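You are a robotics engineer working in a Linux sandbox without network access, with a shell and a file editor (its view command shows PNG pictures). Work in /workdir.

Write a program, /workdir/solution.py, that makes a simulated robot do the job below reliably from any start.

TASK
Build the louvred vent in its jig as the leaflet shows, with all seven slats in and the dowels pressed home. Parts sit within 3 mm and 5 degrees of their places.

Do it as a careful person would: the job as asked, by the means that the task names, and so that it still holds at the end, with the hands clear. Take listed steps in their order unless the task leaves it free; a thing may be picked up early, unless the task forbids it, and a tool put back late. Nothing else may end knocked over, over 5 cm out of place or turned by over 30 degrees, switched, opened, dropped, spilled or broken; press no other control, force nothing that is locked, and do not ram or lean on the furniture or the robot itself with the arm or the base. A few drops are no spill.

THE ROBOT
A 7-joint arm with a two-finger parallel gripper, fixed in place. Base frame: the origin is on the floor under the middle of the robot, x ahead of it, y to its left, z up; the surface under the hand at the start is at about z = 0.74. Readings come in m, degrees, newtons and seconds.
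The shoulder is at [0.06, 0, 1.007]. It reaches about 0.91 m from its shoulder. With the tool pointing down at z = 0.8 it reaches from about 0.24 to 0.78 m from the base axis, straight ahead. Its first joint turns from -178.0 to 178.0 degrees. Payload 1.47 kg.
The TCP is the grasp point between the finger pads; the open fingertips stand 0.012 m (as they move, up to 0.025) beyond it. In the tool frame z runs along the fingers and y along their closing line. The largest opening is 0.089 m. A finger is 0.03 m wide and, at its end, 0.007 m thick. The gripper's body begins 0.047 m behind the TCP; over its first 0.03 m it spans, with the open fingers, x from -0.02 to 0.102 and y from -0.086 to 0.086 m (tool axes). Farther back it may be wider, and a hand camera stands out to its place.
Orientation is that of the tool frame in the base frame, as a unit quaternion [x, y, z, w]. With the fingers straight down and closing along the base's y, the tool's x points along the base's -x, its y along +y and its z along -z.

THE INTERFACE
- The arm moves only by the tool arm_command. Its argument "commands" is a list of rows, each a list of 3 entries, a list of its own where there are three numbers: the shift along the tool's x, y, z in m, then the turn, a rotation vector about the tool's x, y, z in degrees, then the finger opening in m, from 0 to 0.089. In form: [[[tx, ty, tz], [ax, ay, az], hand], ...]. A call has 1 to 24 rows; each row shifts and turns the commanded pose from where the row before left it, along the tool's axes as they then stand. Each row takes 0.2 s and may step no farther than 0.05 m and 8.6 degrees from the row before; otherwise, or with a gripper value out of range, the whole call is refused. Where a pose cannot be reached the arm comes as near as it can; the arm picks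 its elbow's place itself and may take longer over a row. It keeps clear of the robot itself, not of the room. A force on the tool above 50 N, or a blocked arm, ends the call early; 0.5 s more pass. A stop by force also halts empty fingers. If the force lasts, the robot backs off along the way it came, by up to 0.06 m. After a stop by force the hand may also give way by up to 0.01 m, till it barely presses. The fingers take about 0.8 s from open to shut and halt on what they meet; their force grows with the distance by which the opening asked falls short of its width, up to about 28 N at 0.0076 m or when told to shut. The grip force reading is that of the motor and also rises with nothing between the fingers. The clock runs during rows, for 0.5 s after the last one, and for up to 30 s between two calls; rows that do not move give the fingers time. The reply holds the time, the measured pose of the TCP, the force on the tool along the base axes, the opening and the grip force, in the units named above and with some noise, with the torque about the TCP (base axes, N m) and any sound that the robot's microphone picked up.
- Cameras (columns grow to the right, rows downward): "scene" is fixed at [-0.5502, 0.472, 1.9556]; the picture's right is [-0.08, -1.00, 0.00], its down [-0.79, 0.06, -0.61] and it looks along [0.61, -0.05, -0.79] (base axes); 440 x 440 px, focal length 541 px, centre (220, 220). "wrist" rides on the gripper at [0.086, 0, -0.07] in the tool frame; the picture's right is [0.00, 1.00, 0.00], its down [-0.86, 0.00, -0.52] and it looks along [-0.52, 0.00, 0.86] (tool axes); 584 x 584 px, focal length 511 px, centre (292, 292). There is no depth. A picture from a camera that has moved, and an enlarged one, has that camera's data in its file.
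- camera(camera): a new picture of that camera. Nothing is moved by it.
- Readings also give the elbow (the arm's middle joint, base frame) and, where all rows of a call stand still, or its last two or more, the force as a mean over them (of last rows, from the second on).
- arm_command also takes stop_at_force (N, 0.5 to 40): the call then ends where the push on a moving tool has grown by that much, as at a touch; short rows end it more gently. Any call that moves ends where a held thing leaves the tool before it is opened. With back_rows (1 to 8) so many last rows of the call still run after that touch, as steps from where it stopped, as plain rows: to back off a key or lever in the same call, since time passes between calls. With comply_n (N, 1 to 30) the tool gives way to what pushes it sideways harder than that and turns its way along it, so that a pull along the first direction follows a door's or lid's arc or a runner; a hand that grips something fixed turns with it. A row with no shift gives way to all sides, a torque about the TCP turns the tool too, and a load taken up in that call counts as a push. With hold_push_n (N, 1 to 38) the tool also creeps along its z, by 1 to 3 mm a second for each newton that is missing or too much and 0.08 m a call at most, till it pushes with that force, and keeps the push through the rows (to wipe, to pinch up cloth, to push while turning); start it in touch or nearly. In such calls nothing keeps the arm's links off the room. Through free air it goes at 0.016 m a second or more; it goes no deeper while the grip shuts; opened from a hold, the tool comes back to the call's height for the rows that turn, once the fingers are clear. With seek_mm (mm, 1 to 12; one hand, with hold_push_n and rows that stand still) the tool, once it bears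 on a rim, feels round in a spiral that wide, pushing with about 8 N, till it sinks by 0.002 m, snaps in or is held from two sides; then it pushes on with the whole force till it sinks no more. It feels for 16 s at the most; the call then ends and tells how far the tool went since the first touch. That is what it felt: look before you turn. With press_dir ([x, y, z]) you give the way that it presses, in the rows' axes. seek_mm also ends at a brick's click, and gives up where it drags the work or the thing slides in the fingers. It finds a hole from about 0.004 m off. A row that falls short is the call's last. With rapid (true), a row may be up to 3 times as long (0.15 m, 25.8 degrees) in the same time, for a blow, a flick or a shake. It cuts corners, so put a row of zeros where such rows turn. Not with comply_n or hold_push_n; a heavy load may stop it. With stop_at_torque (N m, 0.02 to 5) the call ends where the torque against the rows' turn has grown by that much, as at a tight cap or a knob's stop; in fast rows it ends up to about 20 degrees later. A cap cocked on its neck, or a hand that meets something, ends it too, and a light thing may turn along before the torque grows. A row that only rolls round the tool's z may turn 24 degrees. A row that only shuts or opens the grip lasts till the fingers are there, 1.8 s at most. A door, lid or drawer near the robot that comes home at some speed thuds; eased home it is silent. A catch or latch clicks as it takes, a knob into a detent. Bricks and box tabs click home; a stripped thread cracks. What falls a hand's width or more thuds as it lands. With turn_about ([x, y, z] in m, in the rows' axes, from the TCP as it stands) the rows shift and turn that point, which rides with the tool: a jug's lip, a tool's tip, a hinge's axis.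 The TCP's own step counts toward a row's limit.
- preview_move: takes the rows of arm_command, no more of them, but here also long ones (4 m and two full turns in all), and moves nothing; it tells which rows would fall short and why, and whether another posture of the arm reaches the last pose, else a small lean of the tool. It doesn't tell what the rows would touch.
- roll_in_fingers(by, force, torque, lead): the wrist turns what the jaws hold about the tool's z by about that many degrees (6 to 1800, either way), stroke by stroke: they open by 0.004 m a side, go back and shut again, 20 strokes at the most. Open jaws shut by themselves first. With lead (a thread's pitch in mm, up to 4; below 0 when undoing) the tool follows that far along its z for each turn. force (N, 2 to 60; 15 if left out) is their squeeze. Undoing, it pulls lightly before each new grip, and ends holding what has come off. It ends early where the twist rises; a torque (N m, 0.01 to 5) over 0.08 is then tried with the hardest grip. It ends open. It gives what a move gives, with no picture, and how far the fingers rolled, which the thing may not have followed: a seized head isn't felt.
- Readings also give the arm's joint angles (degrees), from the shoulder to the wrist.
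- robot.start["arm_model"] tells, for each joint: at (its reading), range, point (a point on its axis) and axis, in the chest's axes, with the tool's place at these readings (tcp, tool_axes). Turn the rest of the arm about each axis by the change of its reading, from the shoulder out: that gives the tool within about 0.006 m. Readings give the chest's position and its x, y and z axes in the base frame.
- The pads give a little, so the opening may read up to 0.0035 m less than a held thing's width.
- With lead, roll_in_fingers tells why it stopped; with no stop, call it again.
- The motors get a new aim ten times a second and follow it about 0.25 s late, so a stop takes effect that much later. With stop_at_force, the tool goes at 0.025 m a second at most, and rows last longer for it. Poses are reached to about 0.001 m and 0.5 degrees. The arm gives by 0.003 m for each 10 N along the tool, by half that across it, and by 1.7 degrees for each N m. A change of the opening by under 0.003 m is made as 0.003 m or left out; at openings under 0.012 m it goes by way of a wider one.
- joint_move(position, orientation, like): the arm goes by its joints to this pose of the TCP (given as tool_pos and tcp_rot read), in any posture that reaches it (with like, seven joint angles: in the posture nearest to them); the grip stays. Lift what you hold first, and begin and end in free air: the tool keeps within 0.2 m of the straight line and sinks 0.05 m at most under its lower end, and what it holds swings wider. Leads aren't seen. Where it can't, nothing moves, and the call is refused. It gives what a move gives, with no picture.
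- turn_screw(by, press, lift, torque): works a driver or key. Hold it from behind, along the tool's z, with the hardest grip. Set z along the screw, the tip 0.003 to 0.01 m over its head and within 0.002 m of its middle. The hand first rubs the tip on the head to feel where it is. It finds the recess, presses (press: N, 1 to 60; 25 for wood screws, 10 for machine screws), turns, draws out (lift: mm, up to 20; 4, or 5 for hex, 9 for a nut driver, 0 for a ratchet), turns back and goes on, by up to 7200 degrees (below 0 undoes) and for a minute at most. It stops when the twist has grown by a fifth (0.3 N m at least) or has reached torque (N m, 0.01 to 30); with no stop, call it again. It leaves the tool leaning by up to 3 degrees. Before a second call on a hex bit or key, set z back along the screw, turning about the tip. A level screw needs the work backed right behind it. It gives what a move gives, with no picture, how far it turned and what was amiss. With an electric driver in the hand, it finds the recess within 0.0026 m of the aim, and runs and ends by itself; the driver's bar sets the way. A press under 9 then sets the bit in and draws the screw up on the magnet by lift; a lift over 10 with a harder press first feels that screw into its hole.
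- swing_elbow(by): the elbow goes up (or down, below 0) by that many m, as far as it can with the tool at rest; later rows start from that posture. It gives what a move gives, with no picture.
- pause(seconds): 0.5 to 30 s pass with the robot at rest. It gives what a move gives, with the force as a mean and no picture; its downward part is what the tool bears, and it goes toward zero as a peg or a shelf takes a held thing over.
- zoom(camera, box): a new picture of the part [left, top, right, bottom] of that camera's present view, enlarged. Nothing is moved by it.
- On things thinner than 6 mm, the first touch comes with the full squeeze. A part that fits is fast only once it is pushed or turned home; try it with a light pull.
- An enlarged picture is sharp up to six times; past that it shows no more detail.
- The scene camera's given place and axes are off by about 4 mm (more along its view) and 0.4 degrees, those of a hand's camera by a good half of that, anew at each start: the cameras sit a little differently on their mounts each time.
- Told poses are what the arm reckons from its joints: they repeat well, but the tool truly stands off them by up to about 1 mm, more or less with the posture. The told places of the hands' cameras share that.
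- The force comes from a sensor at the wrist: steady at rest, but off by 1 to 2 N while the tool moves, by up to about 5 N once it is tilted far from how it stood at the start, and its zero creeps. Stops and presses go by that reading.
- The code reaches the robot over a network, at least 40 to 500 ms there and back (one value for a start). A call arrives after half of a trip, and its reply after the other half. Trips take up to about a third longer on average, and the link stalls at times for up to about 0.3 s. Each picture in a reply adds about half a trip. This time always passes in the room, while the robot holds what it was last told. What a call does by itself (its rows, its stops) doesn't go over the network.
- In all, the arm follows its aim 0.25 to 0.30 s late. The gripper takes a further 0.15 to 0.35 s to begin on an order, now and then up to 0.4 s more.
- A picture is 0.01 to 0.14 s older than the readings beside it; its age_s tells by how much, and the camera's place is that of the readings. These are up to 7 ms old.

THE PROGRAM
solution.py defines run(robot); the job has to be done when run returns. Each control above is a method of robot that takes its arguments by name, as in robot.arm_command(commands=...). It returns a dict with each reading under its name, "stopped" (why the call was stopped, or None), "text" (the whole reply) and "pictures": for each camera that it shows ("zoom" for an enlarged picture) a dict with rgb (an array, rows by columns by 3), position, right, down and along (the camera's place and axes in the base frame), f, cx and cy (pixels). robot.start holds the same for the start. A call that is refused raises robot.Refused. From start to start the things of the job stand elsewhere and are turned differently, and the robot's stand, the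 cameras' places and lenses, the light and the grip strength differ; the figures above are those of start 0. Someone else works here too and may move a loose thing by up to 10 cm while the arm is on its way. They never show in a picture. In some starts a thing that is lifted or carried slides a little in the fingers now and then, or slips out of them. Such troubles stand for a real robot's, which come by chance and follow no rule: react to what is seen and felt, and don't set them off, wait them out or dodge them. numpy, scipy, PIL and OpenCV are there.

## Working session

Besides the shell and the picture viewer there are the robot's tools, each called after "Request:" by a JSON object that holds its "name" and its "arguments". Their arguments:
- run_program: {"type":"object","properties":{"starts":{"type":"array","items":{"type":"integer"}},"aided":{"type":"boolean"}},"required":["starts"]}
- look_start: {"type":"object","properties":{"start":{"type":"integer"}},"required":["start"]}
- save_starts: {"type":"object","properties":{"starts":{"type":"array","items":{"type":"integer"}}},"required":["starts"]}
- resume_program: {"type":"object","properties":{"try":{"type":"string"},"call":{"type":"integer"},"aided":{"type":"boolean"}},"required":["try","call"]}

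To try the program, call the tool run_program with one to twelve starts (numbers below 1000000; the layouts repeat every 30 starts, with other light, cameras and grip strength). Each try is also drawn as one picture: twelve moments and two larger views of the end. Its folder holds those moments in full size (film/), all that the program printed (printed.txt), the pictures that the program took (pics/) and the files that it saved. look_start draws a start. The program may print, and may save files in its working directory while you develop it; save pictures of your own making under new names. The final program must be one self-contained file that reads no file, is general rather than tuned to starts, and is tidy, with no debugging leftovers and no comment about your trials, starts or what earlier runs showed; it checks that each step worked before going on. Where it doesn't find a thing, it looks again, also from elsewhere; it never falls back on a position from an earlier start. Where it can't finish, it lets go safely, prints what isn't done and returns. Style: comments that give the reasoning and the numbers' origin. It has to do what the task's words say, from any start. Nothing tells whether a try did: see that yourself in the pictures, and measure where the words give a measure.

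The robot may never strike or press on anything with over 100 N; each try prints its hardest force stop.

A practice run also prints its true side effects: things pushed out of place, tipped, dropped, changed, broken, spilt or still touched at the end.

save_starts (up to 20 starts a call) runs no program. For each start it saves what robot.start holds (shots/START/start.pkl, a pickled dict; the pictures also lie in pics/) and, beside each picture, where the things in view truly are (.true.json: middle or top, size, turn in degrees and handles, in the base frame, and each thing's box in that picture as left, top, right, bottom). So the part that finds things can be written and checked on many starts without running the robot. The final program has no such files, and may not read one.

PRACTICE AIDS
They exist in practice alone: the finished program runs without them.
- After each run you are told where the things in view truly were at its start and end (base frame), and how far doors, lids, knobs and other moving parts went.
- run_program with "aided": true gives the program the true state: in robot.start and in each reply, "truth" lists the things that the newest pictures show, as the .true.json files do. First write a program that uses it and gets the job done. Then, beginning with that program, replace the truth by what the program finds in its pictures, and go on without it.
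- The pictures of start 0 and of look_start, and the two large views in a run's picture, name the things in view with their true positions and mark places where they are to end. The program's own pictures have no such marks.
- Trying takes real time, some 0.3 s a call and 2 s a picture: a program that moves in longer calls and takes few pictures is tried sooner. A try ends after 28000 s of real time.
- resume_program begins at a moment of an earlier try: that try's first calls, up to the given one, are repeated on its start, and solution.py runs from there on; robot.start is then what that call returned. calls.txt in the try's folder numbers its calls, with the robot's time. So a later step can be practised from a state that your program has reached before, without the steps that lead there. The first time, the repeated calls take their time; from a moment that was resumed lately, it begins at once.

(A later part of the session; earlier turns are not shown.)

```bash
cd /workdir && cat src/e_find.py src/f_plan.py
```

```text
# ---------------------------------------------------------------------------- finding things

class Thing:
    def __init__(self, kind, T):
        self.kind, self.pose = kind, T

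    @property
    def boxes(self):
        return [(self.pose, self.kind.half)]

    def overlaps(self, boxes):
        core = self.kind.points * (1 - 2 * MM / self.kind.half)
        axis = np.outer(np.linspace(-0.9, 0.9, 40), self.kind.half * [1, 0, 0])
        return gap(apply(self.pose, np.vstack([core, axis])), boxes) < -0.5 * MM


def boxes_of(things):
    return [B for thing in things for B in thing.boxes]


def wood_share(kind, T, pictures):
    """How much of the top has this kind's colour: red wood has (R - G) / (R + G) near 0.26, pale wood near 0.1."""
    u, v = np.meshgrid(np.linspace(-0.9, 0.9, 30), [-0.3, 0, 0.3])
    points = apply(T, np.dstack([u, v, np.ones_like(u)]) * kind.half)
    red, green, blue = (np.concatenate([picture.sample(points, channel).ravel() for picture in pictures]) + 1
                        for channel in np.eye(3))
    redness = (red - green) / (red + green)
    right = ((red - blue) / (red + blue) > 0.15) & ((redness > 0.18) == kind.red)
    return right[np.isfinite(red)].mean() if np.isfinite(red).any() else 0.0


def find_jig(pictures, level, shoulder):
    """The jig anywhere in reach, to a centimetre or so, or None."""
    plan = Plan(pictures, shift(z=level + PLATE + JIG_RIM_Z), (-0.3, 0.9), (-0.85, 0.85), 0.004, PALE)
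    (score, T), = plan.search(JIG_RIMS, range(0, 180, 2), 1)
    if score < 0.42:   # other things reach about 0.35, the jig 0.55 and more
        return None
    away = T[:3, 0] @ (T[:3, 3] - shoulder) > 0
    return T @ turn('z', 0 if away else 180) @ shift(z=-JIG_RIM_Z)


def find_leaflet(pictures, bench, area):
    """Its foot shows as a long bright edge just above the bench; so does the bench's front, which is left out."""
    foot = face_edges(rectangle((0, 0.1), (-0.21, 0.21)), 0)
    plan = Plan(pictures, bench @ shift(z=0.004), (0, area[0][1]), area[1], 0.003, BRIGHT)
    fits = [fit(LEAFLET_EDGES, T, pictures, [0.004, 0.012, 0.001, 0, 0.5, 1], BRIGHT)
            for _, T in plan.search(foot[foot[:, 0, 0] < 0.01], np.arange(-60, 61, 1.0), 8)]
    T, share, _ = max(fits, key=lambda result: result[1])
    return T if share > 0.55 else None


def jamb_like(T, pictures, spread):
    """Which jamb this is and which way round: only the right guess has its groove mouths on edges."""
    guesses = []
    for (side, kind), flip in itertools.product(JAMBS.items(), (0, 180)):
        placing, share, _ = fit(kind.edges, T @ turn('z', flip), pictures, spread, kind.tint)
        x, y, z = kind.edges[:, 0].T
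        mouths = kind.edges[(np.abs(x) < 0.121) & (np.abs(y * side + 0.008) < 0.0035) & (z > 0.022)]
        guesses.append((share + fit(mouths, placing, pictures, np.zeros(6), kind.tint)[1], kind, placing, share))
    return max(guesses, key=lambda guess: guess[0])[1:]


def candidates(kind, pictures, bench, area, height):
    """(score, thing) for what looks like this kind, standing with its middle at this height."""
    half = kind.half
    rim_z = 0 if kind is DOWEL else half[2] - (0.7 * MM if kind is SLAT else 0)
    rim = face_edges(rectangle((-half[0], half[0]), (-half[1], half[1])), 0, 0.002)
    step = min(10, np.degrees(0.0035 / half[:2].max()))
    plan = Plan(pictures, bench @ shift(z=height + rim_z), *area, 0.002, kind.tint)
    for score, T in plan.search(rim, np.arange(0, 180, step), 40):
        T = T @ shift(z=-rim_z)
        if score > 0.42 and wood_share(kind, T, pictures) > 0.8:
            yield score, Thing(kind, T)


def find_slat_block(slats, pictures, bench):
    """While it holds slats they hide much of it, so try it under them, slot by slot."""
    fits = []
    for slot in SLOTS:
        T = slats[0].pose @ shift(y=-slot)
        T[2, 3] = bench[2, 3] + SLAT_BLOCK.half[2]
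        inside = sum(abs(apply(inv(T), slat.pose[:3, 3])[1]) < SLAT_BLOCK.half[1] for slat in slats)
        T, share, _ = fit(SLAT_BLOCK.edges, T, pictures, [0.002, 0.001, 0, 0, 0, 0.5], WOOD, boxes_of(slats))
        fits.append((inside + share, T))
    return Thing(SLAT_BLOCK, max(fits, key=lambda result: result[0])[1])


def find_things(pictures, bench, area, wanted, taken):
    """The loose things on the bench. wanted tells how many of each kind; taken are boxes where none can be."""
    found, wanted = [], dict(wanted)
    for kinds in ((JAMBS[1], STRIP, RAIL), (SLAT, DOWEL_BLOCK, SLAT_BLOCK), (DOWEL,)):
        options = [option for kind in kinds for option in
                   candidates(kind, pictures, bench, area, kind.half[2] + (SLOT_FLOOR if kind is SLAT else 0))]
        for _, thing in sorted(options, key=lambda option: -option[0]):
            kind = thing.kind
            others = [other for other in found if {kind, other.kind} != {SLAT, SLAT_BLOCK}]
            if thing.overlaps(taken + boxes_of(others)):
                continue
            spread = [2 * MM, 2 * MM, 0.5 * MM, 0, 0, np.degrees(1.5 * MM / kind.half[:2].max())]
            if kind in JAMBS.values():
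                thing.kind, thing.pose, share = jamb_like(thing.pose, pictures, spread)
            else:
                edges = SLAT_TOP if kind is SLAT else kind.edges
                thing.pose, share, _ = fit(edges, thing.pose, pictures, spread, kind.tint, taken + boxes_of(found))
            if wanted[thing.kind] and share > (0.6 if kind in (DOWEL, DOWEL_BLOCK, SLAT_BLOCK) else 0.25):
                wanted[thing.kind] -= 1
                found.append(thing)
        slats = [thing for thing in found if thing.kind is SLAT]
        if slats and wanted[SLAT_BLOCK]:
            found.append(find_slat_block(slats, pictures, bench))
            wanted[SLAT_BLOCK] = 0
    return found


# ---------------------------------------------------------------------------- planning

PAD = 0.016          # half the width of a pad
SPARE = 0.010        # the fingers come in this much wider than a part
LET_GO = 0.006       # and open by this much to let go of it
ROOM = 0.0015        # the least gap between the hand and anything else


class Room:
    """What the hand has to keep clear of: boxes, and the bench under them."""

    def __init__(self, boxes, level):
        self.boxes, self.level = boxes, level
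        self.points = box_outline(boxes, 0.006)

    def gap(self, T, hand):
        corners = apply(inv(T), self.points)
        corners = corners[((corners > hand.points.min(0) - 0.02) & (corners < hand.points.max(0) + 0.02)).all(1)]
        return min(gap(apply(T, hand.points), self.boxes), gap(corners, hand.boxes) if len(corners) else 1)

    def clear(self, T, hand):
        """The gap, counting the bench as far less of a danger, since its height is known best."""
        return min(self.gap(T, hand), 0.05 if hand.lowest(T) > self.level else -1)


class Grip:
    """A way to hold a thing across its y, with the pads' lowest corner `depth` under its top.

    The pads lie `offset` from its middle toward the camera's side. `lean` tips the fingers that
    way, which lifts the camera. `cost` ranks the grips of one kind.
    """

    def __init__(self, half, cost, offset, lean, depth, flip):
        self.cost, self.width = cost, 2 * half[1]
        a = np.radians(lean)
        tips = shift(offset + PAD * np.cos(a) * np.clip(lean / 45, -1, 1), 0, half[2] - depth + PAD * abs(np.sin(a)))
        self.tool = turn('z', flip) @ tips @ DOWN @ turn('y', lean) @ shift(z=-tip(self.width))
        self.pivot = apply(turn('z', flip), (offset, 0, half[2] - depth / 2))


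def grips(half, choices):
    """choices are (cost, offset, lean, depth) in mm and degrees; the camera may be at either end."""
    return sorted((Grip(half, cost, offset * MM, lean, depth * MM, flip) for cost, offset, lean, depth in choices
                   for flip in (0, 180)), key=lambda grip: grip.cost)


def any_grips(half):
    """Grips that only have to carry a thing; the best is upright, deep and over the middle."""
    height = 2 * half[2] / MM
    depths = (28, 18) if height > 30 else (height - 1.5,)
    offsets = [0] + [sign * part * half[0] / MM for part in (0.2, 0.4, 0.6) for sign in (1, -1)]
    return grips(half, [(abs(offset) / 50 + abs(lean) / 30 + i / 2, offset, lean, depth) for offset in offsets
                        for lean in (0, 15, -15, 30, -30, 45) for i, depth in enumerate(depths)])


# Grips for building in. The camera sees about 80 mm ahead of the pads, so rails, slats and strips
# are held such that an end or a hole is in view. A lying dowel is taken by one end with the hand
# leaning 60 degrees, which leaves it leaning 30 degrees the other way once the dowel stands up.
FITTING_GRIPS = {
    **{kind: any_grips(kind.half) for kind in JAMBS.values()},
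    RAIL: grips(RAIL.half, [(cost + i / 2, offset, lean, depth) for i, depth in enumerate((28, 20)) for cost, offset, lean
                            in ((0, 0, 15), (0.4, 15, 0), (0.6, 0, 30), (1.2, 35, -12), (1.5, -10, 45))]),
    SLAT: grips(SLAT.half, [(lean / 50, max(0, 12 - lean), lean, 13 + lean / 10) for lean in (0, 15, 30, 40, 50, 60)]),
    DOWEL: grips(DOWEL.half, [(abs(lean - 60) / 10, -7, lean, 9.2) for lean in (60, 55, 63)]),
    STRIP: grips(STRIP.half, [(abs(offset) / 50 + lean / 50, offset, lean, 11.5) for offset, lean in
                              ((40, 0), (65, 0), (90, 0), (22, 15), (45, 15), (8, 30), (35, 30))]),
}


class Seat:
    """Where a part belongs. It goes in along the frame's -z and first meets its guides `travel` before home.

    `lies` are its possible poses in that frame. The hand takes it in at least to `least` before
    home, and at most to `most`, with a push of no more than `push`.
    """

    def __init__(self, name, kind, frame, lies, travel, least=0.0, most=0.0, push=14):
        self.name, self.kind, self.frame, self.lies = name, kind, frame, lies
        self.travel, self.least, self.most, self.push = travel, least, most, push

    def backed(self, T, by):
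        return shift(*self.frame[:3, 2] * by) @ T

    def error(self, T):
        """How far a part at T is from home: along the way in, across it, and in degrees."""
        offset = apply(inv(self.frame), T[:3, 3])
        if self.kind is DOWEL:
            angle = np.degrees(np.arccos(min(1, abs(T[:3, 0] @ self.frame[:3, 2]))))
        else:
            angle = min(apart(self.frame @ self.lies[0] @ twin, T)[1] for twin in self.kind.twins)
        return offset[2], np.linalg.norm(offset[:2]), angle


class Planner:
    def __init__(self, kinematics):
        self.kinematics = kinematics

    def posture(self, T, room):
        """Joint angles for T with the forearm clear of the room, or None."""
        q = self.kinematics.solve(T)
        if q is None or gap(self.kinematics.link_points(q), room.boxes) < 0.05:
            return None
        return q

    def stand(self, T, room, hand, way=(0, 0, 0.04)):
        """The cost of having the hand at T, coming from T + way, and the posture there."""
        q = self.posture(T, room)
        if q is None or self.kinematics.solve_from(shift(*way) @ T, q) is None:
            return np.inf, None
        least = min(room.clear(shift(*np.multiply(way, s)) @ T, hand) for s in (0, 0.25, 0.6))
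        if least < ROOM:
            return np.inf, None
        return self.kinematics.strain(q) + max(0, 0.006 - least) / 0.004, q

    def release(self, seat, T, room, hand):
        """How far before home the hand has to let go, T being its pose with the part at home."""
        for short in np.arange(seat.most, seat.least + 1e-6, 1.5 * MM):
            if room.clear(seat.backed(T, short), hand) >= ROOM:
                return short
        return None

    def transfer(self, thing, choices, seats, room):
        """The best (grip, seat, lie) to take a thing to one of the seats, or None."""
        best, best_cost = None, np.inf
        open_hand, loose_hand = (Hand(max(choices[0].width + by, 0.0125)) for by in (SPARE, LET_GO))
        for grip in choices:
            if grip.cost >= best_cost:
                break
            pick_cost, pick = self.stand(thing.pose @ grip.tool, room, open_hand)
            for seat, lie in ((seat, lie) for seat in seats for lie in seat.lies):
                if grip.cost + pick_cost >= best_cost:
                    break
                T = seat.frame @ lie @ grip.tool
                q = self.posture(seat.backed(T, seat.least), room)
                if q is None:
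                    continue
                cost = grip.cost + pick_cost + self.kinematics.strain(q) + abs(q[6] - pick[6]) / 400
                if cost >= best_cost or self.kinematics.solve_from(raised(seat.backed(T, seat.travel), 0.04), q) is None:
                    continue
                short = self.release(seat, T, room, loose_hand)
                if short is not None and cost + (short - seat.most) / 0.006 < best_cost:
                    best, best_cost = (grip, seat, lie), cost + (short - seat.most) / 0.006
        return best

    def route(self, start, joints, goal, room, hand, height):
        """Poses from start to goal: up, across in an even sweep of the joints, and down.

        It goes at the lowest level, `height` or more above the bench, that is clear of the room.
        """
        kinematics = self.kinematics
        for level in room.level + height + np.array([0, 0.015, 0.03, 0.045, 0.06, 0.09, 0.13, 0.18, 0.24]):
            A, B = (raised(T, max(0, level - hand.lowest(T))) for T in (start, goal))
            qa, qb = kinematics.solve_from(A, joints), kinematics.solve(B)
            if qb is None:
                continue
            qa = joints if qa is None else qa
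            count = int(max(np.abs(qb - qa).max() / 6.5, apart(A, B)[0] / 0.035, apart(A, B)[1] / 7.5)) + 1
            sweep = [kinematics.forward(qa + (qb - qa) * i / count)[0] for i in range(1, count)]
            sweep = [raised(T, max(0, level - hand.lowest(T))) for T in sweep]
            if not sweep or all(room.gap(T, hand) > 0.012 for T in [A, *sweep, B]):
                # The arm lags its aim and would cut the corners without a still row there.
                return [A, A] * int(A[2, 3] > start[2, 3]) + sweep + [B, B] * int(B[2, 3] > goal[2, 3]) + [goal], qb
        raise Trouble('no clear way was found')
```

```bash
cd /workdir && cat src/g_build.py dev/wrap.py dev/mk.py dev/ov.py dev/lib.py
```

```text
# ---------------------------------------------------------------------------- the job

TOLD_LEVEL = 0.74
AREA = ((-0.30, 0.45), (-0.68, 0.68))   # the part of the bench, in the jig's frame, that the arm can work on


def view(target, bearing, tilt, distance):
    """The tool's pose for a picture of the target; the camera looks `tilt` from straight down toward `bearing`."""
    return (shift(*target) @ turn('z', bearing) @ DOWN @ turn('y', tilt) @ turn('z', 90) @ shift(z=-distance)
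            @ inv(WRIST_CAMERA))


class Builder:
    def __init__(self, robot):
        self.robot, self.arm, self.camera = robot, Arm(robot), Camera()
        self.kinematics = self.arm.kinematics
        self.planner = Planner(self.kinematics)
        self.level = TOLD_LEVEL
        self.jig = self.leaflet = None
        self.loose, self.built = [], {}
        self.held = self.hold = self.grip = None   # the thing in the hand, its pose in the tool frame, its grip

    # ------------------------------------------------------------------ what is where

    @property
    def bench(self):
        return self.jig @ shift(z=-PLATE)

    def fixtures(self):
        boxes = boxes_of(self.built.values())
        if self.jig is not None:
            boxes += placed(self.jig, JIG_BOXES)
        if self.leaflet is not None:
            boxes += placed(self.leaflet, LEAFLET_BOXES)
        return boxes

    def room(self, but=None):
        foot = placed(pose(pos=self.kinematics.shoulder), [box((-0.06, 0.06), (-0.06, 0.06), (-0.27, -0.1))])
        return Room(foot + self.fixtures() + boxes_of(thing for thing in self.loose if thing is not but), self.level)

    def hand(self):
        return Hand(self.grip.width, [(self.hold, self.held.kind.half)]) if self.held else Hand(self.arm.opening)

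    def station(self, x):
        """The frame midway between the jambs, x along them."""
        left, right = (apply(self.built[JAMBS[side].name].pose, (x, 0, 0)) for side in (1, -1))
        return flat(*(left + right) / 2, heading(left - right) - 90)

    def seat(self, kind, place):
        both_ways = [np.eye(4), turn('z', 180)]
        if kind in JAMBS.values():
            return Seat(kind.name, kind, self.jig @ shift(0, place * JAMB_Y, kind.half[2]), [np.eye(4)], 0.0135)
        if kind is RAIL:
            return Seat('near rail' if place < 0 else 'far rail', kind, self.station(place * SOCKET_X) @ turn('z', 90),
                        both_ways, 0.046)
        if kind is SLAT:
            # The grooves fall away from the robot at 45 degrees and hold a slat's middle 21 mm under their mouths.
            frame = self.station(MOUTHS[place] + 0.021) @ shift(z=0.002) @ turn('y', -45) @ turn('z', 90)
            return Seat(f'slat {place + 1}', kind, frame, both_ways, 0.0585, least=0.041, most=0.029, push=10)
        side, end = place
        name = 'left' if side > 0 else 'right'
        top = self.built[JAMBS[side].name].pose @ shift(0, side * HOLE_Y, JAMB_HALF[2])
        if kind is STRIP:
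            return Seat(name + ' strip', kind, top @ shift(z=kind.half[2]), both_ways, 0.014)
        frame = top @ shift(end * HOLE_X, 0, kind.half[0] - HOLE_DEPTH)
        lies = [turn('z', a) @ turn('y', b) for a in range(0, 360, 30) for b in (90, -90)]
        return Seat(f"{'near' if end < 0 else 'far'} {name} dowel", kind, frame, lies, HOLE_DEPTH,
                    least=0.012, most=0.006, push=8)

    # ------------------------------------------------------------------ moving and looking

    def travel(self, goal, height=None):
        """A load is carried low, as by a careful person; the empty hand goes over whatever may stand there."""
        height = height or (0.02 if self.held else 0.09)
        poses, q = self.planner.route(self.arm.aim, self.arm.joints, goal, self.room(self.held), self.hand(), height)
        self.arm.move(*poses, step=0.045, degrees=8.4)
        self.arm.take_posture(self.arm.joints if self.held else self.kinematics.solve_from(goal, q))

    def snap(self):
        picture = Picture(self.robot.camera(camera='wrist')['pictures']['wrist'], self.camera)
        picture.cover(placed(picture.tool, finger_boxes(self.arm.reply['width'])), 1.5 * MM)
        return picture

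    def look_from(self, views, height=None):
        """A picture from the first of these poses that the arm reaches with ease, or None."""
        room, hand = self.room(), Hand(OPEN)
        for T in views:
            q = self.planner.posture(T, room)
            if q is not None and self.kinematics.strain(q) < 0.5 and room.gap(T, hand) > 0.03:
                self.arm.opening = OPEN
                self.travel(T, height)
                return self.snap()
        return None

    def look_down_on(self, targets):
        """Pictures from 0.45 m up, which keeps the hand above the leaflet."""
        if abs(wrap(self.kinematics.bearing(targets[-1]) - self.arm.joints[0])) < abs(
                wrap(self.kinematics.bearing(targets[0]) - self.arm.joints[0])):
            targets = targets[::-1]
        pictures = [self.look_from((view(target, self.kinematics.bearing(target), tilt, 0.45 / np.cos(np.radians(tilt)))
                                    for tilt in (0, 10, -10, 20, -20, 30, -31, 40)), 0.28) for target in targets]
        return [picture for picture in pictures if picture]

    def look_round_jig(self, sides):
        """Pictures that each hold the whole jig, from these bearings in its frame."""
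        ahead = heading(self.jig[:3, 0])
        pictures = [self.look_from((view(self.jig[:3, 3], ahead + side + off, tilt, 0.33) for off in (0, 20, -20)
                                    for tilt in ((-25, -15) if side else (5, -5, -15))), 0.14) for side in sides]
        return [picture for picture in pictures if picture]

    def survey(self, attempt=0):
        """Pictures of all the bench in reach; each further attempt looks from other places."""
        x, y = 0.04 * np.array([(0, 0), (1, 1), (-1, -1), (1, -1)][attempt % 4])
        return self.look_down_on([apply(self.bench, (x + across, y + along, 0)) for along, order in
                                  ((-0.42, 1), (-0.14, -1), (0.14, 1), (0.42, -1)) for across in (-0.05, 0.2)[::order]])

    def find_jig(self):
        """First in the fixed camera's picture, else in a sweep of the wrist camera."""
        shoulder = self.kinematics.shoulder
        self.jig = find_jig([Picture(self.robot.start['pictures']['scene'], Camera())], self.level, shoulder)
        for radius in (0.45, 0.55):
            if self.jig is None:
                arc = [apply(flat(*shoulder[:2], self.level, a), (radius, 0, 0)) for a in range(-75, 76, 25)]
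                self.jig = find_jig(self.look_down_on(arc), self.level, shoulder)
        if self.jig is None:
            raise Trouble('the jig was not found')

    def calibrate(self):
        """The jig's place and the wrist camera's mounting, from the screws seen from three sides."""
        pictures = []
        for sides in ((90, 0, -90), (-60, 30, 120)):
            pictures += self.look_round_jig(sides)
            self.camera.error = np.eye(4)
            (_, T), = Plan(pictures, self.jig @ shift(z=JIG_RIM_Z), (-0.25, 0.25), (-0.2, 0.2), 0.003).search(
                JIG_RIMS, np.arange(-4, 5), 1)
            T, _, _ = fit(JIG_RIMS, T, pictures, [0.004, 0.004, 0.003, 0, 0, 1],
                          camera_spread=[0.004, 0.004, 0.004, 0.3, 0.3, 0.3])
            T = T @ shift(z=-JIG_RIM_Z)
            for _ in range(3):
                T, share, count = fit(JIG_SCREWS, T, pictures, [0.002, 0.002, 0.002, 0, 0, 0.5],
                                      camera_spread=[0.002, 0.002, 0.002, 0.3, 0.3, 0.3])
            if share > 0.7 and count > 200:
                self.jig, self.level = T, T[2, 3] - PLATE
                return
        raise Trouble('the jig could not be measured')

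    def take_stock(self, pictures=None):
        """Find all that is not built in yet, looking again from elsewhere while something is missing."""
        wanted = {kind: kind.count - sum(thing.kind is kind for thing in self.built.values()) for kind in KINDS}
        pictures = pictures or self.survey()
        for attempt in range(1, 3):
            leaflet = find_leaflet(pictures, self.bench, AREA)
            self.leaflet = self.leaflet if leaflet is None else leaflet
            self.loose = find_things(pictures, self.bench, AREA, wanted, self.fixtures())
            if self.leaflet is not None and len(self.loose) == sum(wanted.values()):
                return
            if attempt < 2:
                pictures = pictures + self.survey(attempt)

    def measure_frame(self):
        """Measure all that is built in, from two sides."""
        pictures = self.look_round_jig((90, -90) if self.arm.joints[6] < 0 else (-90, 90))
        for name, thing in self.built.items():
            others = [other for other in self.built.values() if other is not thing]
            screens = placed(self.jig, JIG_BOXES) + boxes_of(others)
            edges = jamb_top(1 if thing.kind is JAMBS[1] else -1) if thing.kind in JAMBS.values() else thing.kind.edges
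            T, share, count = fit(edges, thing.pose, pictures, [0.0015, 0.0015, 0.0005, 0, 0, 0.5], thing.kind.tint, screens)
            if thing.kind in JAMBS.values() and share > 0.4 and count > 100:
                thing.pose = flat(*T[:2, 3], thing.pose[2, 3], heading(T[:3, 0]))

    # ------------------------------------------------------------------ picking up

    def pick(self, thing, grip):
        """Look at the thing from just above, grip it and lift it."""
        arm, kind = self.arm, thing.kind
        arm.opening = OPEN
        self.travel(raised(thing.pose @ grip.tool, 0.075), 0.07)
        picture = self.snap()
        screens = self.room(thing).boxes
        edges = SLAT_TOP if kind is SLAT else kind.edges
        spread = [0.002, 0.002, 0, 0, 0, min(5, np.degrees(0.0015 / kind.half[0]))]
        T, share, count = fit(edges, thing.pose, [picture], spread, kind.tint, screens)
        if share < 0.4 or count < 25 or wood_share(kind, T, [picture]) < 0.8:
            raise Trouble(f'the {kind.name} is not where it was')
        thing.pose = T
        at = thing.pose @ grip.tool
        arm.opening = grip.width + SPARE
        arm.move(raised(at, 2 * kind.half[2] * (kind is not SLAT) * 0.6 + 0.022), step=0.012, rest=3)
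        if arm.follow([at], step=0.004, stop_at_force=6):
            arm.follow([raised(arm.aim, 0.05)])
            raise Trouble(f'the fingers met something beside the {kind.name}')
        tool = arm.measured
        width = arm.set_fingers(0)
        if not -4 * MM < width - grip.width < 1.5 * MM:
            arm.set_fingers(grip.width + SPARE)
            arm.follow([raised(arm.aim, 0.05)])
            raise Trouble(f'the fingers did not close on the {kind.name}')
        # The pads centre the part and square it; its place along them stays as it was seen.
        hold = inv(tool) @ thing.pose
        along = hold[:3, 0] * [1, 0, 1] / np.linalg.norm(hold[[0, 2], 0])
        across = np.array([0, np.sign(hold[1, 1]), 0])
        self.held, self.grip = thing, grip
        self.hold = pose(np.array([along, across, np.cross(along, across)]).T, hold[:3, 3] * [1, 0, 1])
        self.loose.remove(thing)
        arm.move(raised(at, 0.022), step=0.008)

    def see_hold(self, picture):
        """Measure how the part lies in the fingers: it can slide and swivel between the pads, and little else."""
        kind, pivot = self.held.kind, shift(*self.grip.pivot)
        edges, guess = moved(inv(pivot), kind.edges), picture.tool @ self.hold @ pivot
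        for slide, swivel in ((0.001, 0.7), (0.004, 4)):
            T, share, count = fit(edges, guess, [picture], [slide, 0.0005, slide, 0.2, swivel, 0.2], kind.tint)
            if share > 0.5 and count > 20:
                self.hold = inv(picture.tool) @ T @ inv(pivot)
                return
        raise Trouble(f'the {kind.name} is not seen in the fingers')

    # ------------------------------------------------------------------ building in

    def see_frame(self, picture):
        """Where the jambs show from this very posture, as a small move of the whole frame."""
        if not all(kind.name in self.built for kind in JAMBS.values()):
            return np.eye(4)
        centre = picture.tool @ self.hold
        picture.cover([(centre, self.held.kind.half)], 1.5 * MM)
        centre = pose(pos=centre[:3, 3])
        edges = np.vstack([moved(inv(centre) @ self.built[kind.name].pose, jamb_top(side)) for side, kind in JAMBS.items()])
        screens = boxes_of(thing for thing in self.built.values() if thing.kind in (DOWEL, STRIP))
        T, share, count = fit(edges, centre, [picture], [0.0007, 0.0007, 0.0003, 0, 0, 0.15], RED, screens)
        return T @ inv(centre) if share > 0.35 and count > 15 else np.eye(4)

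    def insert(self, seat, lie):
        """Take the held part into its seat; returns how far it still is from home."""
        arm = self.arm
        aside = seat.frame[:3, 1] * np.sign(seat.frame[:3, 1] @ (seat.frame[:3, 3] - self.jig[:3, 3])) * 0.035
        for attempt in range(5):
            # A strip would hide its dowels, so it is looked at from beside them.
            hover = shift(*aside * (seat.kind is STRIP)) @ seat.backed(seat.frame @ lie @ inv(self.hold), seat.travel + 0.015)
            if attempt:
                arm.move(hover)
            else:
                self.travel(hover)
            picture = self.snap()
            self.see_hold(picture)
            home = self.see_frame(picture) @ seat.frame @ lie @ inv(self.hold)
            short = self.planner.release(seat, home, self.room(), Hand(max(self.grip.width + LET_GO, 0.0125)))
            if short is None:
                raise Trouble(f'the {seat.name} has slid too far in the fingers')
            arm.move(*[seat.backed(home, seat.travel + 0.015)] * 2, seat.backed(home, seat.travel + 0.004), step=0.012)
            steps = np.r_[np.arange(seat.travel + 0.002, seat.travel - 0.007, -0.0015), short - 0.001 * (short == 0)]
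            arm.follow([seat.backed(home, by) for by in steps], step=0.003, stop_at_force=seat.push)
            left = (arm.measured[:3, 3] - home[:3, 3]) @ seat.frame[:3, 2]
            if left < max(seat.travel - 0.006, seat.least + 0.002):
                return left
            arm.follow([seat.backed(arm.aim, 0.008)], step=0.004)
        raise Trouble(f'the {seat.name} does not go in')

    def let_go(self, way):
        """Open a little and draw the fingers back the way they came."""
        arm = self.arm
        self.held.pose = arm.measured @ self.hold
        arm.set_fingers(max(self.grip.width + LET_GO, 0.0125))
        self.held = None
        arm.follow([shift(*way * 0.035) @ arm.aim], step=0.009)

    def press(self, seat, spot, start, force):
        """Push a spot (in the seat's frame) home with the shut fingers; returns how far it stays short."""
        arm, hand = self.arm, Hand(0)
        room = Room(self.room().boxes, self.level)
        point = apply(seat.frame, spot)
        options = []
        for a in range(0, 360, 90):
            T = flat(*point, heading(self.jig[:3, 0]) + a) @ DOWN @ shift(z=-tip(0))
            q = self.planner.posture(T, room)
            if q is not None and room.gap(raised(T, 0.002), hand) > 0:
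                options.append((self.kinematics.strain(q) + abs(q[6] - arm.joints[6]) / 400, a, T))
        if not options:
            raise Trouble(f'the fingers cannot get at the {seat.name}')
        home = min(options, key=lambda option: option[:2])[2]
        arm.opening = 0
        self.travel(raised(seat.backed(home, start), 0.008), 0.085)
        arm.follow([seat.backed(home, start), seat.backed(home, -0.012)], step=0.002, stop_at_force=force)
        left = (arm.measured[:3, 3] - home[:3, 3]) @ seat.frame[:3, 2]
        arm.follow([seat.backed(arm.aim, 0.015), raised(seat.backed(arm.aim, 0.015), 0.02)], step=0.008)
        return left

    def stage(self, thing, seat):
        """Set a part that cannot be built in from where it is down at a handier place."""
        raise Trouble(f'no grip takes the {thing.kind.name} to its place')

    def build_in(self, kind, place):
        seat = self.seat(kind, place)
        things = sorted((thing for thing in self.loose if thing.kind is kind),
                        key=lambda thing: self.kinematics.radius(thing.pose[:3, 3]))
        if not things:
            raise Trouble(f'no {kind.name} is to be found')
        for thing in things:
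            plan = self.planner.transfer(thing, FITTING_GRIPS[kind], [seat], self.room(thing))
            if plan:
                break
        else:
            thing = things[0]
            self.stage(thing, seat)
        grip, _, lie = plan
        self.pick(thing, grip)
        left = self.insert(seat, lie)
        self.let_go(seat.frame[:3, 2])
        self.snap()
        if kind is SLAT:
            left = self.press(seat, (0, 0.0028, SLAT_HALF[2] - 0.0006), left, 12)
        elif kind is DOWEL:
            left = self.press(seat, (0, 0, kind.half[0]), left, 30)
        thing.pose = seat.frame @ lie
        self.built[seat.name] = thing

    def prepare(self):
        self.find_jig()
        pictures = self.survey()
        self.leaflet = find_leaflet(pictures, self.bench, AREA)
        self.calibrate()
        self.take_stock(pictures)


STEPS = ([(JAMBS[side], side) for side in (1, -1)] + [(RAIL, end) for end in (-1, 1)] + [(SLAT, k) for k in range(7)]
         + [(DOWEL, (side, end)) for side in (1, -1) for end in (-1, 1)] + [(STRIP, (side, 0)) for side in (1, -1)])


# ================= dev instrumentation
import pickle,time,traceback,builtins
np.set_printoptions(precision=2,suppress=True,linewidth=200)
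LOG=[]; NCALL=[0]
def P6(T): return np.r_[T[:3,3]*1e3,np.degrees(rotvec(T))].round(2)
def P4(T): return np.r_[T[:3,3]*1e3,heading(T[:3,0])].round(1)
_init=Picture.__init__
def _pinit(self,data,camera):
    _init(self,data,camera); self.n=len(LOG); LOG.append(dict(data=data,fits=[],call=NCALL[0]))
Picture.__init__=_pinit
_fit=fit
def fit(edges,guess,pictures,spread,tint=WOOD,screens=(),camera_spread=None):
    r=_fit(edges,guess,pictures,spread,tint,screens,camera_spread)
    who=sys._getframe(1).f_code.co_name
    if who not in('find_things','jamb_like','find_leaflet','find_slat_block','<listcomp>'):
        print('    fit',who,'pic',pictures[0].n,'d',P6(inv(guess)@r[0]),'share %.2f n %d'%r[1:])
        for p in pictures: LOG[p.n]['fits'].append(dict(who=who,edges=edges.astype(np.float32),guess=guess,T=r[0],spread=spread,tint=tint,screens=screens,err=p.camera.error,mask=np.packbits(np.isnan(p.rgb[...,0]))))
    return r
import sys
class Spy:
    def __init__(s,r): s.r=r; s.start=r.start; s.Refused=r.Refused
    def __getattr__(s,n):
        def f(**k):
            NCALL[0]+=1; r=getattr(s.r,n)(**k)
            if n=='arm_command' and (len(k)>1 or r['stopped']): print('    call',NCALL[0],'t',r['time_s'],'F',r['ft_force'],'M',r['torque'],'w',r['width'],(r['stopped'] or '')[:70])
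            return r
        return f
def _trace(name,after=None):
    f=getattr(Builder,name)
    def g(self,*a,**k):
        r=f(self,*a,**k)
        if after: after(self,r,*a)
        return r
    setattr(Builder,name,g)
_trace('travel',lambda s,r,*a:print('    at',P4(s.arm.aim),'q',s.arm.joints.round().astype(int),'off',P6(inv(s.arm.aim)@s.arm.measured)[:3]))
_trace('calibrate',lambda s,r:print('JIG',P4(s.jig),'cam',P6(s.camera.error)))
_trace('take_stock',lambda s,r,*a:print('STOCK',[(t.kind.name,*P4(t.pose).round().astype(int).tolist()) for t in s.loose],None if s.leaflet is None else P4(s.leaflet)))
_trace('pick',lambda s,r,t,g:print('  picked',t.kind.name,'grip',P6(g.tool),'cost',round(g.cost,2),'w',s.arm.reply['width']))
_trace('insert',lambda s,r,*a:print('  inserted, left %.1f'%(r*1e3)))
_trace('press',lambda s,r,*a:print('  pressed, left %.1f'%(r*1e3)))
_trace('measure_frame',lambda s,r,*a:print('  frame',[(n,P4(inv(s.jig)@t.pose)) for n,t in s.built.items() if 'jamb' in n]))
def save_state(b,name):
    th=lambda t:(t.kind.name,t.pose)
    pickle.dump(dict(call=NCALL[0],err=b.camera.error,level=b.level,jig=b.jig,leaflet=b.leaflet,loose=[th(t) for t in b.loose],built={n:th(t) for n,t in b.built.items()},aim=b.arm.aim,opening=b.arm.opening,model=MODEL[0]),open(name,'wb'))
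def load_state(b,d):
    K={k.name:k for k in KINDS}; th=lambda t:Thing(K[t[0]],t[1])
    b.camera.error,b.level,b.jig,b.leaflet=d['err'],d['level'],d['jig'],d['leaflet']; b.loose=[th(t) for t in d['loose']]; b.built={n:th(t) for n,t in d['built'].items()}
    b.arm.aim,b.arm.opening=d['aim'],d['opening']; NCALL[0]=d['call']
MODEL=[None]
def run(robot):
    robot=Spy(robot); t0=time.time()
    if STATE: robot.start={**robot.start,**STATE['model']}
    MODEL[0]={k:robot.start[k] for k in('arm_model','chest position')}
    b=Builder(robot)
    try:
        if STATE: load_state(b,STATE)
        else: b.prepare()
        for i,(kind,place) in enumerate(STEPS):
            if not FIRST<=i<LAST: continue
            save_state(b,'state%d.pkl'%i); print('STEP',i,kind.name,place,'call',NCALL[0],'t',b.arm.reply['time_s'],'real',round(time.time()-t0))
            b.build_in(kind,place)
            if i in(1,3,10,14,16): b.measure_frame()
        save_state(b,'state%d.pkl'%LAST); print('END call',NCALL[0],'t',b.arm.reply['time_s'],'real',round(time.time()-t0))
    except Exception: print(traceback.format_exc())
    pickle.dump(LOG,open('log.pkl','wb'))
import sys,glob,pickle
# mk.py final | mk.py first last [run]
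src=''.join(open(f).read() for f in sorted(glob.glob('/workdir/src/*.py')))
if sys.argv[1]!='final':
    first,last=int(sys.argv[1]),int(sys.argv[2]); st=None
    if len(sys.argv)>3:
        d=glob.glob('/workdir/runs/%03d_*'%int(sys.argv[3]))[0]; st=open(d+'/state%d.pkl'%first,'rb').read(); print(d,'call',pickle.loads(st)['call'])
    src+=open('/workdir/dev/wrap.py').read()+'\nFIRST,LAST=%d,%d\nSTATE=%s\n'%(first,last,'pickle.loads(%r)'%st if st else None)
open('/workdir/solution.py','w').write(src)
# ov.py run 'pic list' cols [k] [crop]
exec(open('/workdir/dev/lib.py').read())
def getpic(e,f=None):
    cam=Camera(); p=Picture(e['data'],cam)
    if f is not None:
        cam.error=f['err']; p.rgb[np.unpackbits(f['mask'])[:p.rgb[...,0].size].reshape(p.rgb.shape[:2])>0]=np.nan
    return p
def draw(e,k=1,crop=None):
    im=cv2.resize(e['data']['rgb'],None,fx=k,fy=k,interpolation=cv2.INTER_CUBIC)
    last={}
    for f in e['fits']: last[(f['who'],tuple(np.round(f['guess'][:3,3],2)))]=f
    for f in last.values():
        p=getpic(e,f); pt,ac,px,dr=p.profiles(moved(f['T'],f['edges'].astype(float)),np.linspace(-.001,.001,11),f['tint'],f['screens'])
        for (u,v),d in zip((p.pixels(pt)+.5)*k-.5,dr): cv2.circle(im,(int(round(u)),int(round(v))),0 if k<1.4 else 1,(0,255,255) if d[3:8].max()>16 else (255,0,255),-1)
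    if crop: im=im[int(crop[1]*k):int(crop[3]*k),int(crop[0]*k):int(crop[2]*k)]
    return np.ascontiguousarray(im)
if __name__=='__main__' and len(sys.argv)>3:
    L=load(int(sys.argv[1])); idx=eval(sys.argv[2]); c=int(sys.argv[3]); k=float(sys.argv[4]) if len(sys.argv)>4 else 1; crop=eval(sys.argv[5]) if len(sys.argv)>5 else None
    ims=[draw(L[i],k,crop) for i in idx]; show(vcat([hcat(ims[i:i+c]) for i in range(0,len(ims),c)]))
import glob,pickle,sys,time,json
for f in sorted(glob.glob('/workdir/src/*.py')): exec(compile(open(f).read(),f,'exec'))
np.set_printoptions(precision=3,suppress=True,linewidth=200)
sys.path.insert(0,'/workdir/dev')
from meas import hcat,vcat,show,grid
def load(n): return pickle.load(open(glob.glob('/workdir/runs/%03d_*'%n)[0]+'/log.pkl','rb'))
def P6(T): return np.r_[T[:3,3]*1e3,np.degrees(rotvec(T))].round(2)
def P4(T): return np.r_[T[:3,3]*1e3,heading(T[:3,0])].round(2)
def overlay(pic,items,k=1,crop=None):
    im=u8(pic.rgb)
    im=cv2.resize(im,None,fx=k,fy=k,interpolation=cv2.INTER_CUBIC)
    for e,T in items:
        p=pic.profiles(moved(T,e),np.linspace(-.001,.001,5),WOOD,())[0]
        for u,v in (pic.pixels(p)+.5)*k-.5:
            if 0<=u<im.shape[1]-1 and 0<=v<im.shape[0]-1: cv2.circle(im,(int(round(u)),int(round(v))),0 if k<2 else 1,(0,255,255),-1)
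    if crop: im=im[crop[1]*k:crop[3]*k,crop[0]*k:crop[2]*k]
    return np.ascontiguousarray(im)
def ortho(pic,F,ru,rv,res):
    a,b=np.meshgrid(np.arange(ru[0],ru[1],res),np.arange(rv[0],rv[1],res))
    uv=pic.pixels(apply(F,np.dstack([a,b,0*a]))).astype(np.float32)
    return cv2.remap(u8(pic.rgb),uv[...,0],uv[...,1],cv2.INTER_LINEAR)
def u8(a): return np.where(np.isfinite(a),a,np.float32([0,0,70])).astype(np.uint8)
```

```bash
cd /workdir && cat runs/009_start12/printed.txt | cut -c1-260; ls runs/009_start12 start0/pics
```

```text
    at [ 362.4 -369.2 1086.2  -50.7] q [-49 -23  -2 132  -1  40   1] off [-0.12  0.07  0.11]
    at [ 605.3 -376.8 1086.2  -34.6] q [-39  14   4  93  -2  43   1] off [-0.55 -0.27  0.2 ]
    at [ 599.5 -110.5 1086.2  -11.6] q [-12  -8   0 118   0  39   0] off [-0.16  0.34 -0.38]
    at [ 351.  -105.3 1086.2  -19.9] q [-17 -60  -2 153  -3  56   2] off [-0.07  0.02 -0.21]
    at [ 352.6  145.4 1086.2   26.4] q [ 15 -57   8 151  12  54 -10] off [ 0.28 -0.32 -0.46]
    at [ 600.1  151.9 1086.2   15.7] q [  5  -6  10 116   2  39  -1] off [ 0.06 -0.29 -1.42]
    at [ 606.4  419.3 1086.2   37.5] q [37 19  1 85  0 45  0] off [-0.07 -0.41  0.61]
    at [ 363.9  412.  1086.2   53.6] q [ 44 -16   9 126   4  39  -3] off [-0.63 -0.68  0.27]
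    at [436.   83.8 972.7  90. ] q [ 10 -17   0 134   6  62 -84] off [ 0.27 -0.2   0.14]
    at [418.6  22.  980.5  -0. ] q [  4 -42   0 160  -3  36   6] off [-0.1   0.5   0.67]
    at [436.  -39.8 972.7 -90. ] q [ -4 -18   1 135  -6  63  90] off [0.12 0.2  0.63]
    fit calibrate pic 9 d [-3.12  1.53 -2.04  0.    0.    0.71] share 0.53 n 616
    fit calibrate pic 9 d [ 0.05  0.43  0.97  0.    0.   -0.01] share 0.88 n 280
    fit calibrate pic 9 d [-0.01  0.01  0.18  0.    0.   -0.  ] share 0.88 n 278
    fit calibrate pic 9 d [-0.01 -0.    0.1   0.    0.   -0.  ] share 0.88 n 278
JIG [449.9  10.  751.2  -0.3] cam [-1.31  2.52 -2.77 -0.14 -0.02  0.05]
STOCK [('cover strip', 564, 335, 746, 179), ('cover strip', 577, 440, 746, 176), ('left jamb', 408, 156, 762, -4), ('end rail', 355, -194, 762, 88), ('end rail', 305, -226, 762, 97), ('right jamb', 453, 256, 762, 2), ('dowel block', 475, -386, 749, 0), ('slat'
STEP 0 left jamb 1 call 28 t 52.8 real 60
    at [407.7 156.5 857.1  -3.6] q [ 17  -7   8 145   1  42  27] off [-0.6   0.04  0.48]
    fit pick pic 12 d [-0.29 -0.66  0.    0.    0.   -0.09] share 0.88 n 192
    call 32 t 69.7 F [-0.4, 0.1, -0.1] M [0.0, -0.06, -0.01] w 0.0336 
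  picked left jamb grip [  0.     0.    19.94 180.     0.     0.  ] cost 0.0 w 0.0241
    at [450.   92.  822.9  -0.3] q [ 11   1   2 142   0  37  14] off [-0.19  0.41  0.09]
    fit see_hold pic 13 d [-0.14 -0.26  0.18  0.01 -0.11 -0.05] share 0.67 n 34
    call 38 t 80.8 F [-0.3, -0.1, -0.9] M [0.0, 0.07, 0.02] w 0.0241 stopped in row 10: the force on the tool changed by as much as was ask
  inserted, left 4.1
STEP 1 right jamb -1 call 41 t 84.5 real 89
    at [452.8 256.3 857.    1.5] q [ 32   8   2 126   0  45  32] off [ 0.26 -0.42  0.56]
    fit pick pic 15 d [-0.17 -0.78  0.    0.    0.   -0.18] share 0.76 n 166
    call 46 t 94.9 F [-0.1, 0.0, -0.4] M [0.01, -0.02, 0.01] w 0.0344 
  picked right jamb grip [  0.     0.    19.94 180.     0.     0.  ] cost 0.0 w 0.0241
    at [449.5 -72.  822.5  -0.3] q [  7   0 -18 143   0  36 -11] off [-0.8  -0.09  0.11]
    fit see_hold pic 16 d [ 0.04 -0.22 -0.04  0.01  0.01 -0.05] share 0.55 n 29
    call 52 t 107.8 F [0.0, 0.0, 1.8] M [-0.02, 0.15, 0.03] w 0.0241 
  inserted, left -0.0
    at [450.3  71.8 971.9  89.7] q [  8 -15   0 132   7  62 -86] off [ 0.55 -0.07  0.3 ]
    at [449.6 -51.8 971.9 -90.3] q [ -5 -15   1 132  -6  63  89] off [-0.29 -0.19  0.81]
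    fit measure_frame pic 18 d [-0.26 -0.35 -0.13  0.    0.   -0.17] share 0.75 n 368
    fit measure_frame pic 18 d [ 0.23  0.3  -0.2   0.    0.   -0.13] share 0.92 n 449
  frame [('left jamb', array([-0.3, 81.6, 23. , -0.2])), ('right jamb', array([  0.2, -81.7,  23. ,  -0.1]))]
STEP 2 end rail -1 call 62 t 127.8 real 137
    at [ 305.  -226.9  860.7   97.1] q [ -46   -8   -2  143   10   57 -151] off [0.08 0.03 0.4 ]
    fit pick pic 20 d [-0.88 -0.31  0.    0.    0.    0.33] share 0.79 n 155
    call 68 t 146.3 F [-0.2, 0.0, -0.4] M [0.02, -0.03, -0.02] w 0.0277 
  picked end rail grip [ -1.35   0.    23.41 178.46   0.    23.49] cost 0.0 w 0.0179
    at [318.9  10.1 858.   89.9] q [ -25  -34   18  165   31   54 -120] off [-0.12 -0.73  0.76]
    fit see_hold pic 21 d [-0.   -0.25  0.    0.01 -0.01 -0.04] share 0.52 n 36
    fit see_frame pic 21 d [ 0.   -0.58 -0.04  0.    0.   -0.01] share 0.94 n 95
    call 74 t 160.2 F [-1.2, -0.1, 3.2] M [0.03, 0.04, 0.02] w 0.0179 
  inserted, left 0.3
STEP 3 end rail 1 call 77 t 164.3 real 175
    at [ 354.5 -195.   860.6   88.4] q [ -39   -6   -1  142   14   55 -138] off [ 1.14  0.42 -0.13]
    fit pick pic 23 d [ 0.33  0.69  0.    0.    0.   -0.08] share 0.81 n 159
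    call 81 t 175.2 F [-0.4, -0.2, -0.5] M [0.04, -0.05, -0.01] w 0.028 
  picked end rail grip [ -1.35   0.    23.41 178.46   0.    23.49] cost 0.0 w 0.0179
    at [580.9   7.8 858.4  89.9] q [ -21   19   18  114   12   50 -102] off [ 0.67  0.48 -0.18]
    fit see_hold pic 24 d [-0.03 -0.21 -0.03  0.01  0.   -0.04] share 0.57 n 39
    fit see_frame pic 24 d [ 0.08  0.26  0.    0.    0.   -0.01] share 0.29 n 29
    call 87 t 189.8 F [-1.0, -0.4, 1.9] M [0.11, -0.03, 0.01] w 0.0179 
  inserted, left 0.0
    at [450.3  71.8 971.9  89.7] q [  7 -15   0 132   7  62 -86] off [-0.53 -0.16  0.08]
    at [449.6 -51.8 971.9 -90.3] q [ -5 -15   0 132  -7  63  89] off [-0.3   0.51  0.91]
    fit measure_frame pic 26 d [ 0.63 -0.36 -0.2   0.    0.    0.09] share 0.73 n 358
    fit measure_frame pic 26 d [-0.15 -0.57 -0.16  0.    0.    0.05] share 0.92 n 454
    fit measure_frame pic 26 d [-0.33 -0.18 -0.    0.    0.   -0.26] share 0.70 n 208
    fit measure_frame pic 26 d [-0.41 -0.08  0.03  0.    0.   -0.26] share 0.73 n 219
  frame [('left jamb', array([ 0.4, 81.3, 23. , -0.1])), ('right jamb', array([  0.1, -82.3,  23. ,  -0.1]))]
STEP 4 slat 0 call 97 t 207.9 real 221
    at [ 417.7 -232.4  882.3   92.2] q [ -41   28  -10  100   32   96 -153] off [0.46 0.42 0.76]
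    fit pick pic 28 d [-0.2  -0.27  0.    0.    0.    0.51] share 0.70 n 89
    call 102 t 223.7 F [0.1, -0.5, 0.6] M [-0.03, 0.02, -0.01] w 0.0168 
  picked slat grip [ -8.62   0.    35.12 163.14   0.    76.07] cost 1.0 w 0.0067
    at [ 280.7   18.8  852.7 -130.8] q [  21  -18   40  170  -46   68 -156] off [-0.81 -0.1  -0.31]
    fit see_hold pic 29 d [ 0.04 -0.16  0.03  0.   -0.02 -0.03] share 0.46 n 25
    fit see_hold pic 29 d [-0.   -0.16  0.07  0.   -0.06 -0.03] share 0.46 n 25
Traceback (most recent call last):
  File "solution.py", line 1325, in run
    b.build_in(kind,place)
    ~~~~~~~~~~^^^^^^^^^^^^
  File "solution.py", line 1243, in build_in
    left = self.insert(seat, lie)
  File "solution.py", line 1295, in g
    r=f(self,*a,**k)
  File "solution.py", line 1181, in insert
    self.see_hold(picture)
    ~~~~~~~~~~~~~^^^^^^^^^
  File "solution.py", line 1153, in see_hold
    raise Trouble(f'the {kind.name} is not seen in the fingers')
<run_path>.Trouble: the slat is not seen in the fingers

runs/009_start12:
calls.txt
film
film.png
log.pkl
pics
printed.txt
solution.py
state0.pkl
state1.pkl
state2.pkl
state3.pkl
state4.pkl

start0/pics:
000_scene.json
000_scene.png
000_wrist.json
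000_wrist.png
```

View /workdir/start0/pics/000_scene.png

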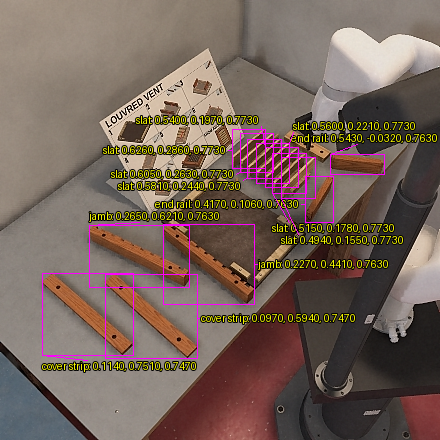

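```bash
cd /workdir && python dev/ov.py 9 '[28,29]' 2 1.3
```

```text
(no output)
```

View /workdir/pics/v.png

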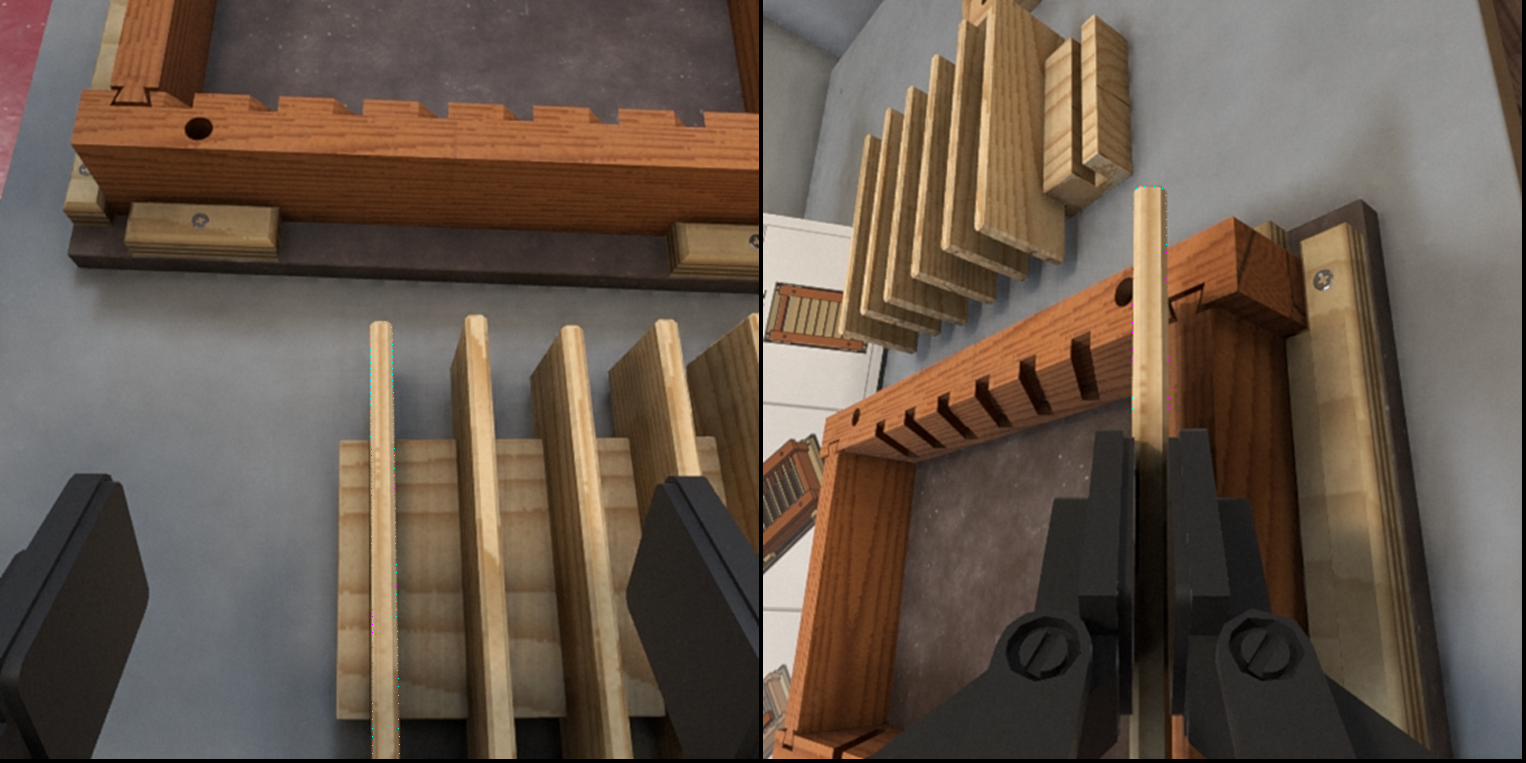

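```bash
cd /workdir && python dev/ov.py 9 '[29,24,21,13]' 4 2.2 '(220,110,390,400)' && cat shots/12/pics/000_scene.true.json | head -c 1500
```

```text
{"time_s": 0.0, "things": [{"name": "jamb", "centre": [0.407, 0.156, 0.763], "size": [0.3, 0.024, 0.046], "yaw": 177.0, "tilt": 0, "foot_top_z": [0.74, 0.786], "box": [191, 237, 298, 325]}, {"name": "end rail", "centre": [0.305, -0.228, 0.763], "size": [0.018, 0.153, 0.046], "yaw": 8.0, "tilt": 0, "foot_top_z": [0.74, 0.786], "box": [351, 186, 381, 235]}, {"name": "cover strip", "centre": [0.564, 0.335, 0.747], "size": [0.3, 0.034, 0.014], "yaw": 179.0, "tilt": 0, "foot_top_z": [0.74, 0.754], "box": [88, 259, 192, 340]}, {"name": "jamb", "centre": [0.453, 0.256, 0.763], "size": [0.3, 0.024, 0.046], "yaw": -178.0, "tilt": 0, "foot_top_z": [0.74, 0.786], "box": [144, 255, 256, 341]}, {"name": "end rail", "centre": [0.354, -0.194, 0.763], "size": [0.018, 0.153, 0.046], "yaw": -1.0, "tilt": 0, "foot_top_z": [0.74, 0.786], "box": [323, 186, 362, 231]}, {"name": "cover strip", "centre": [0.576, 0.44, 0.747], "size": [0.3, 0.034, 0.014], "yaw": -4.0, "tilt": 0, "foot_top_z": [0.74, 0.754], "box": [52, 281, 151, 372]}, {"name": "slat", "centre": [0.603, -0.215, 0.773], "size": [0.153, 0.007, 0.05], "yaw": -87.0, "tilt": 0, "foot_top_z": [0.748, 0.798], "box": [253, 141, 286, 183]}, {"name": "slat", "centre": [0.572, -0.219, 0.773], "size": [0.153, 0.007, 0.05], "yaw": -87.0, "tilt": 0, "foot_top_z": [0.748, 0.798], "box": [262, 145, 296, 187]}, {"name": "slat", "centre": [0.541, -0.216, 0.773], "size": [0.153, 0.007, 0.05], "yaw": -87.0, "tilt": 0, "foot_top_z": [0.748, 0.798], "box"
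```

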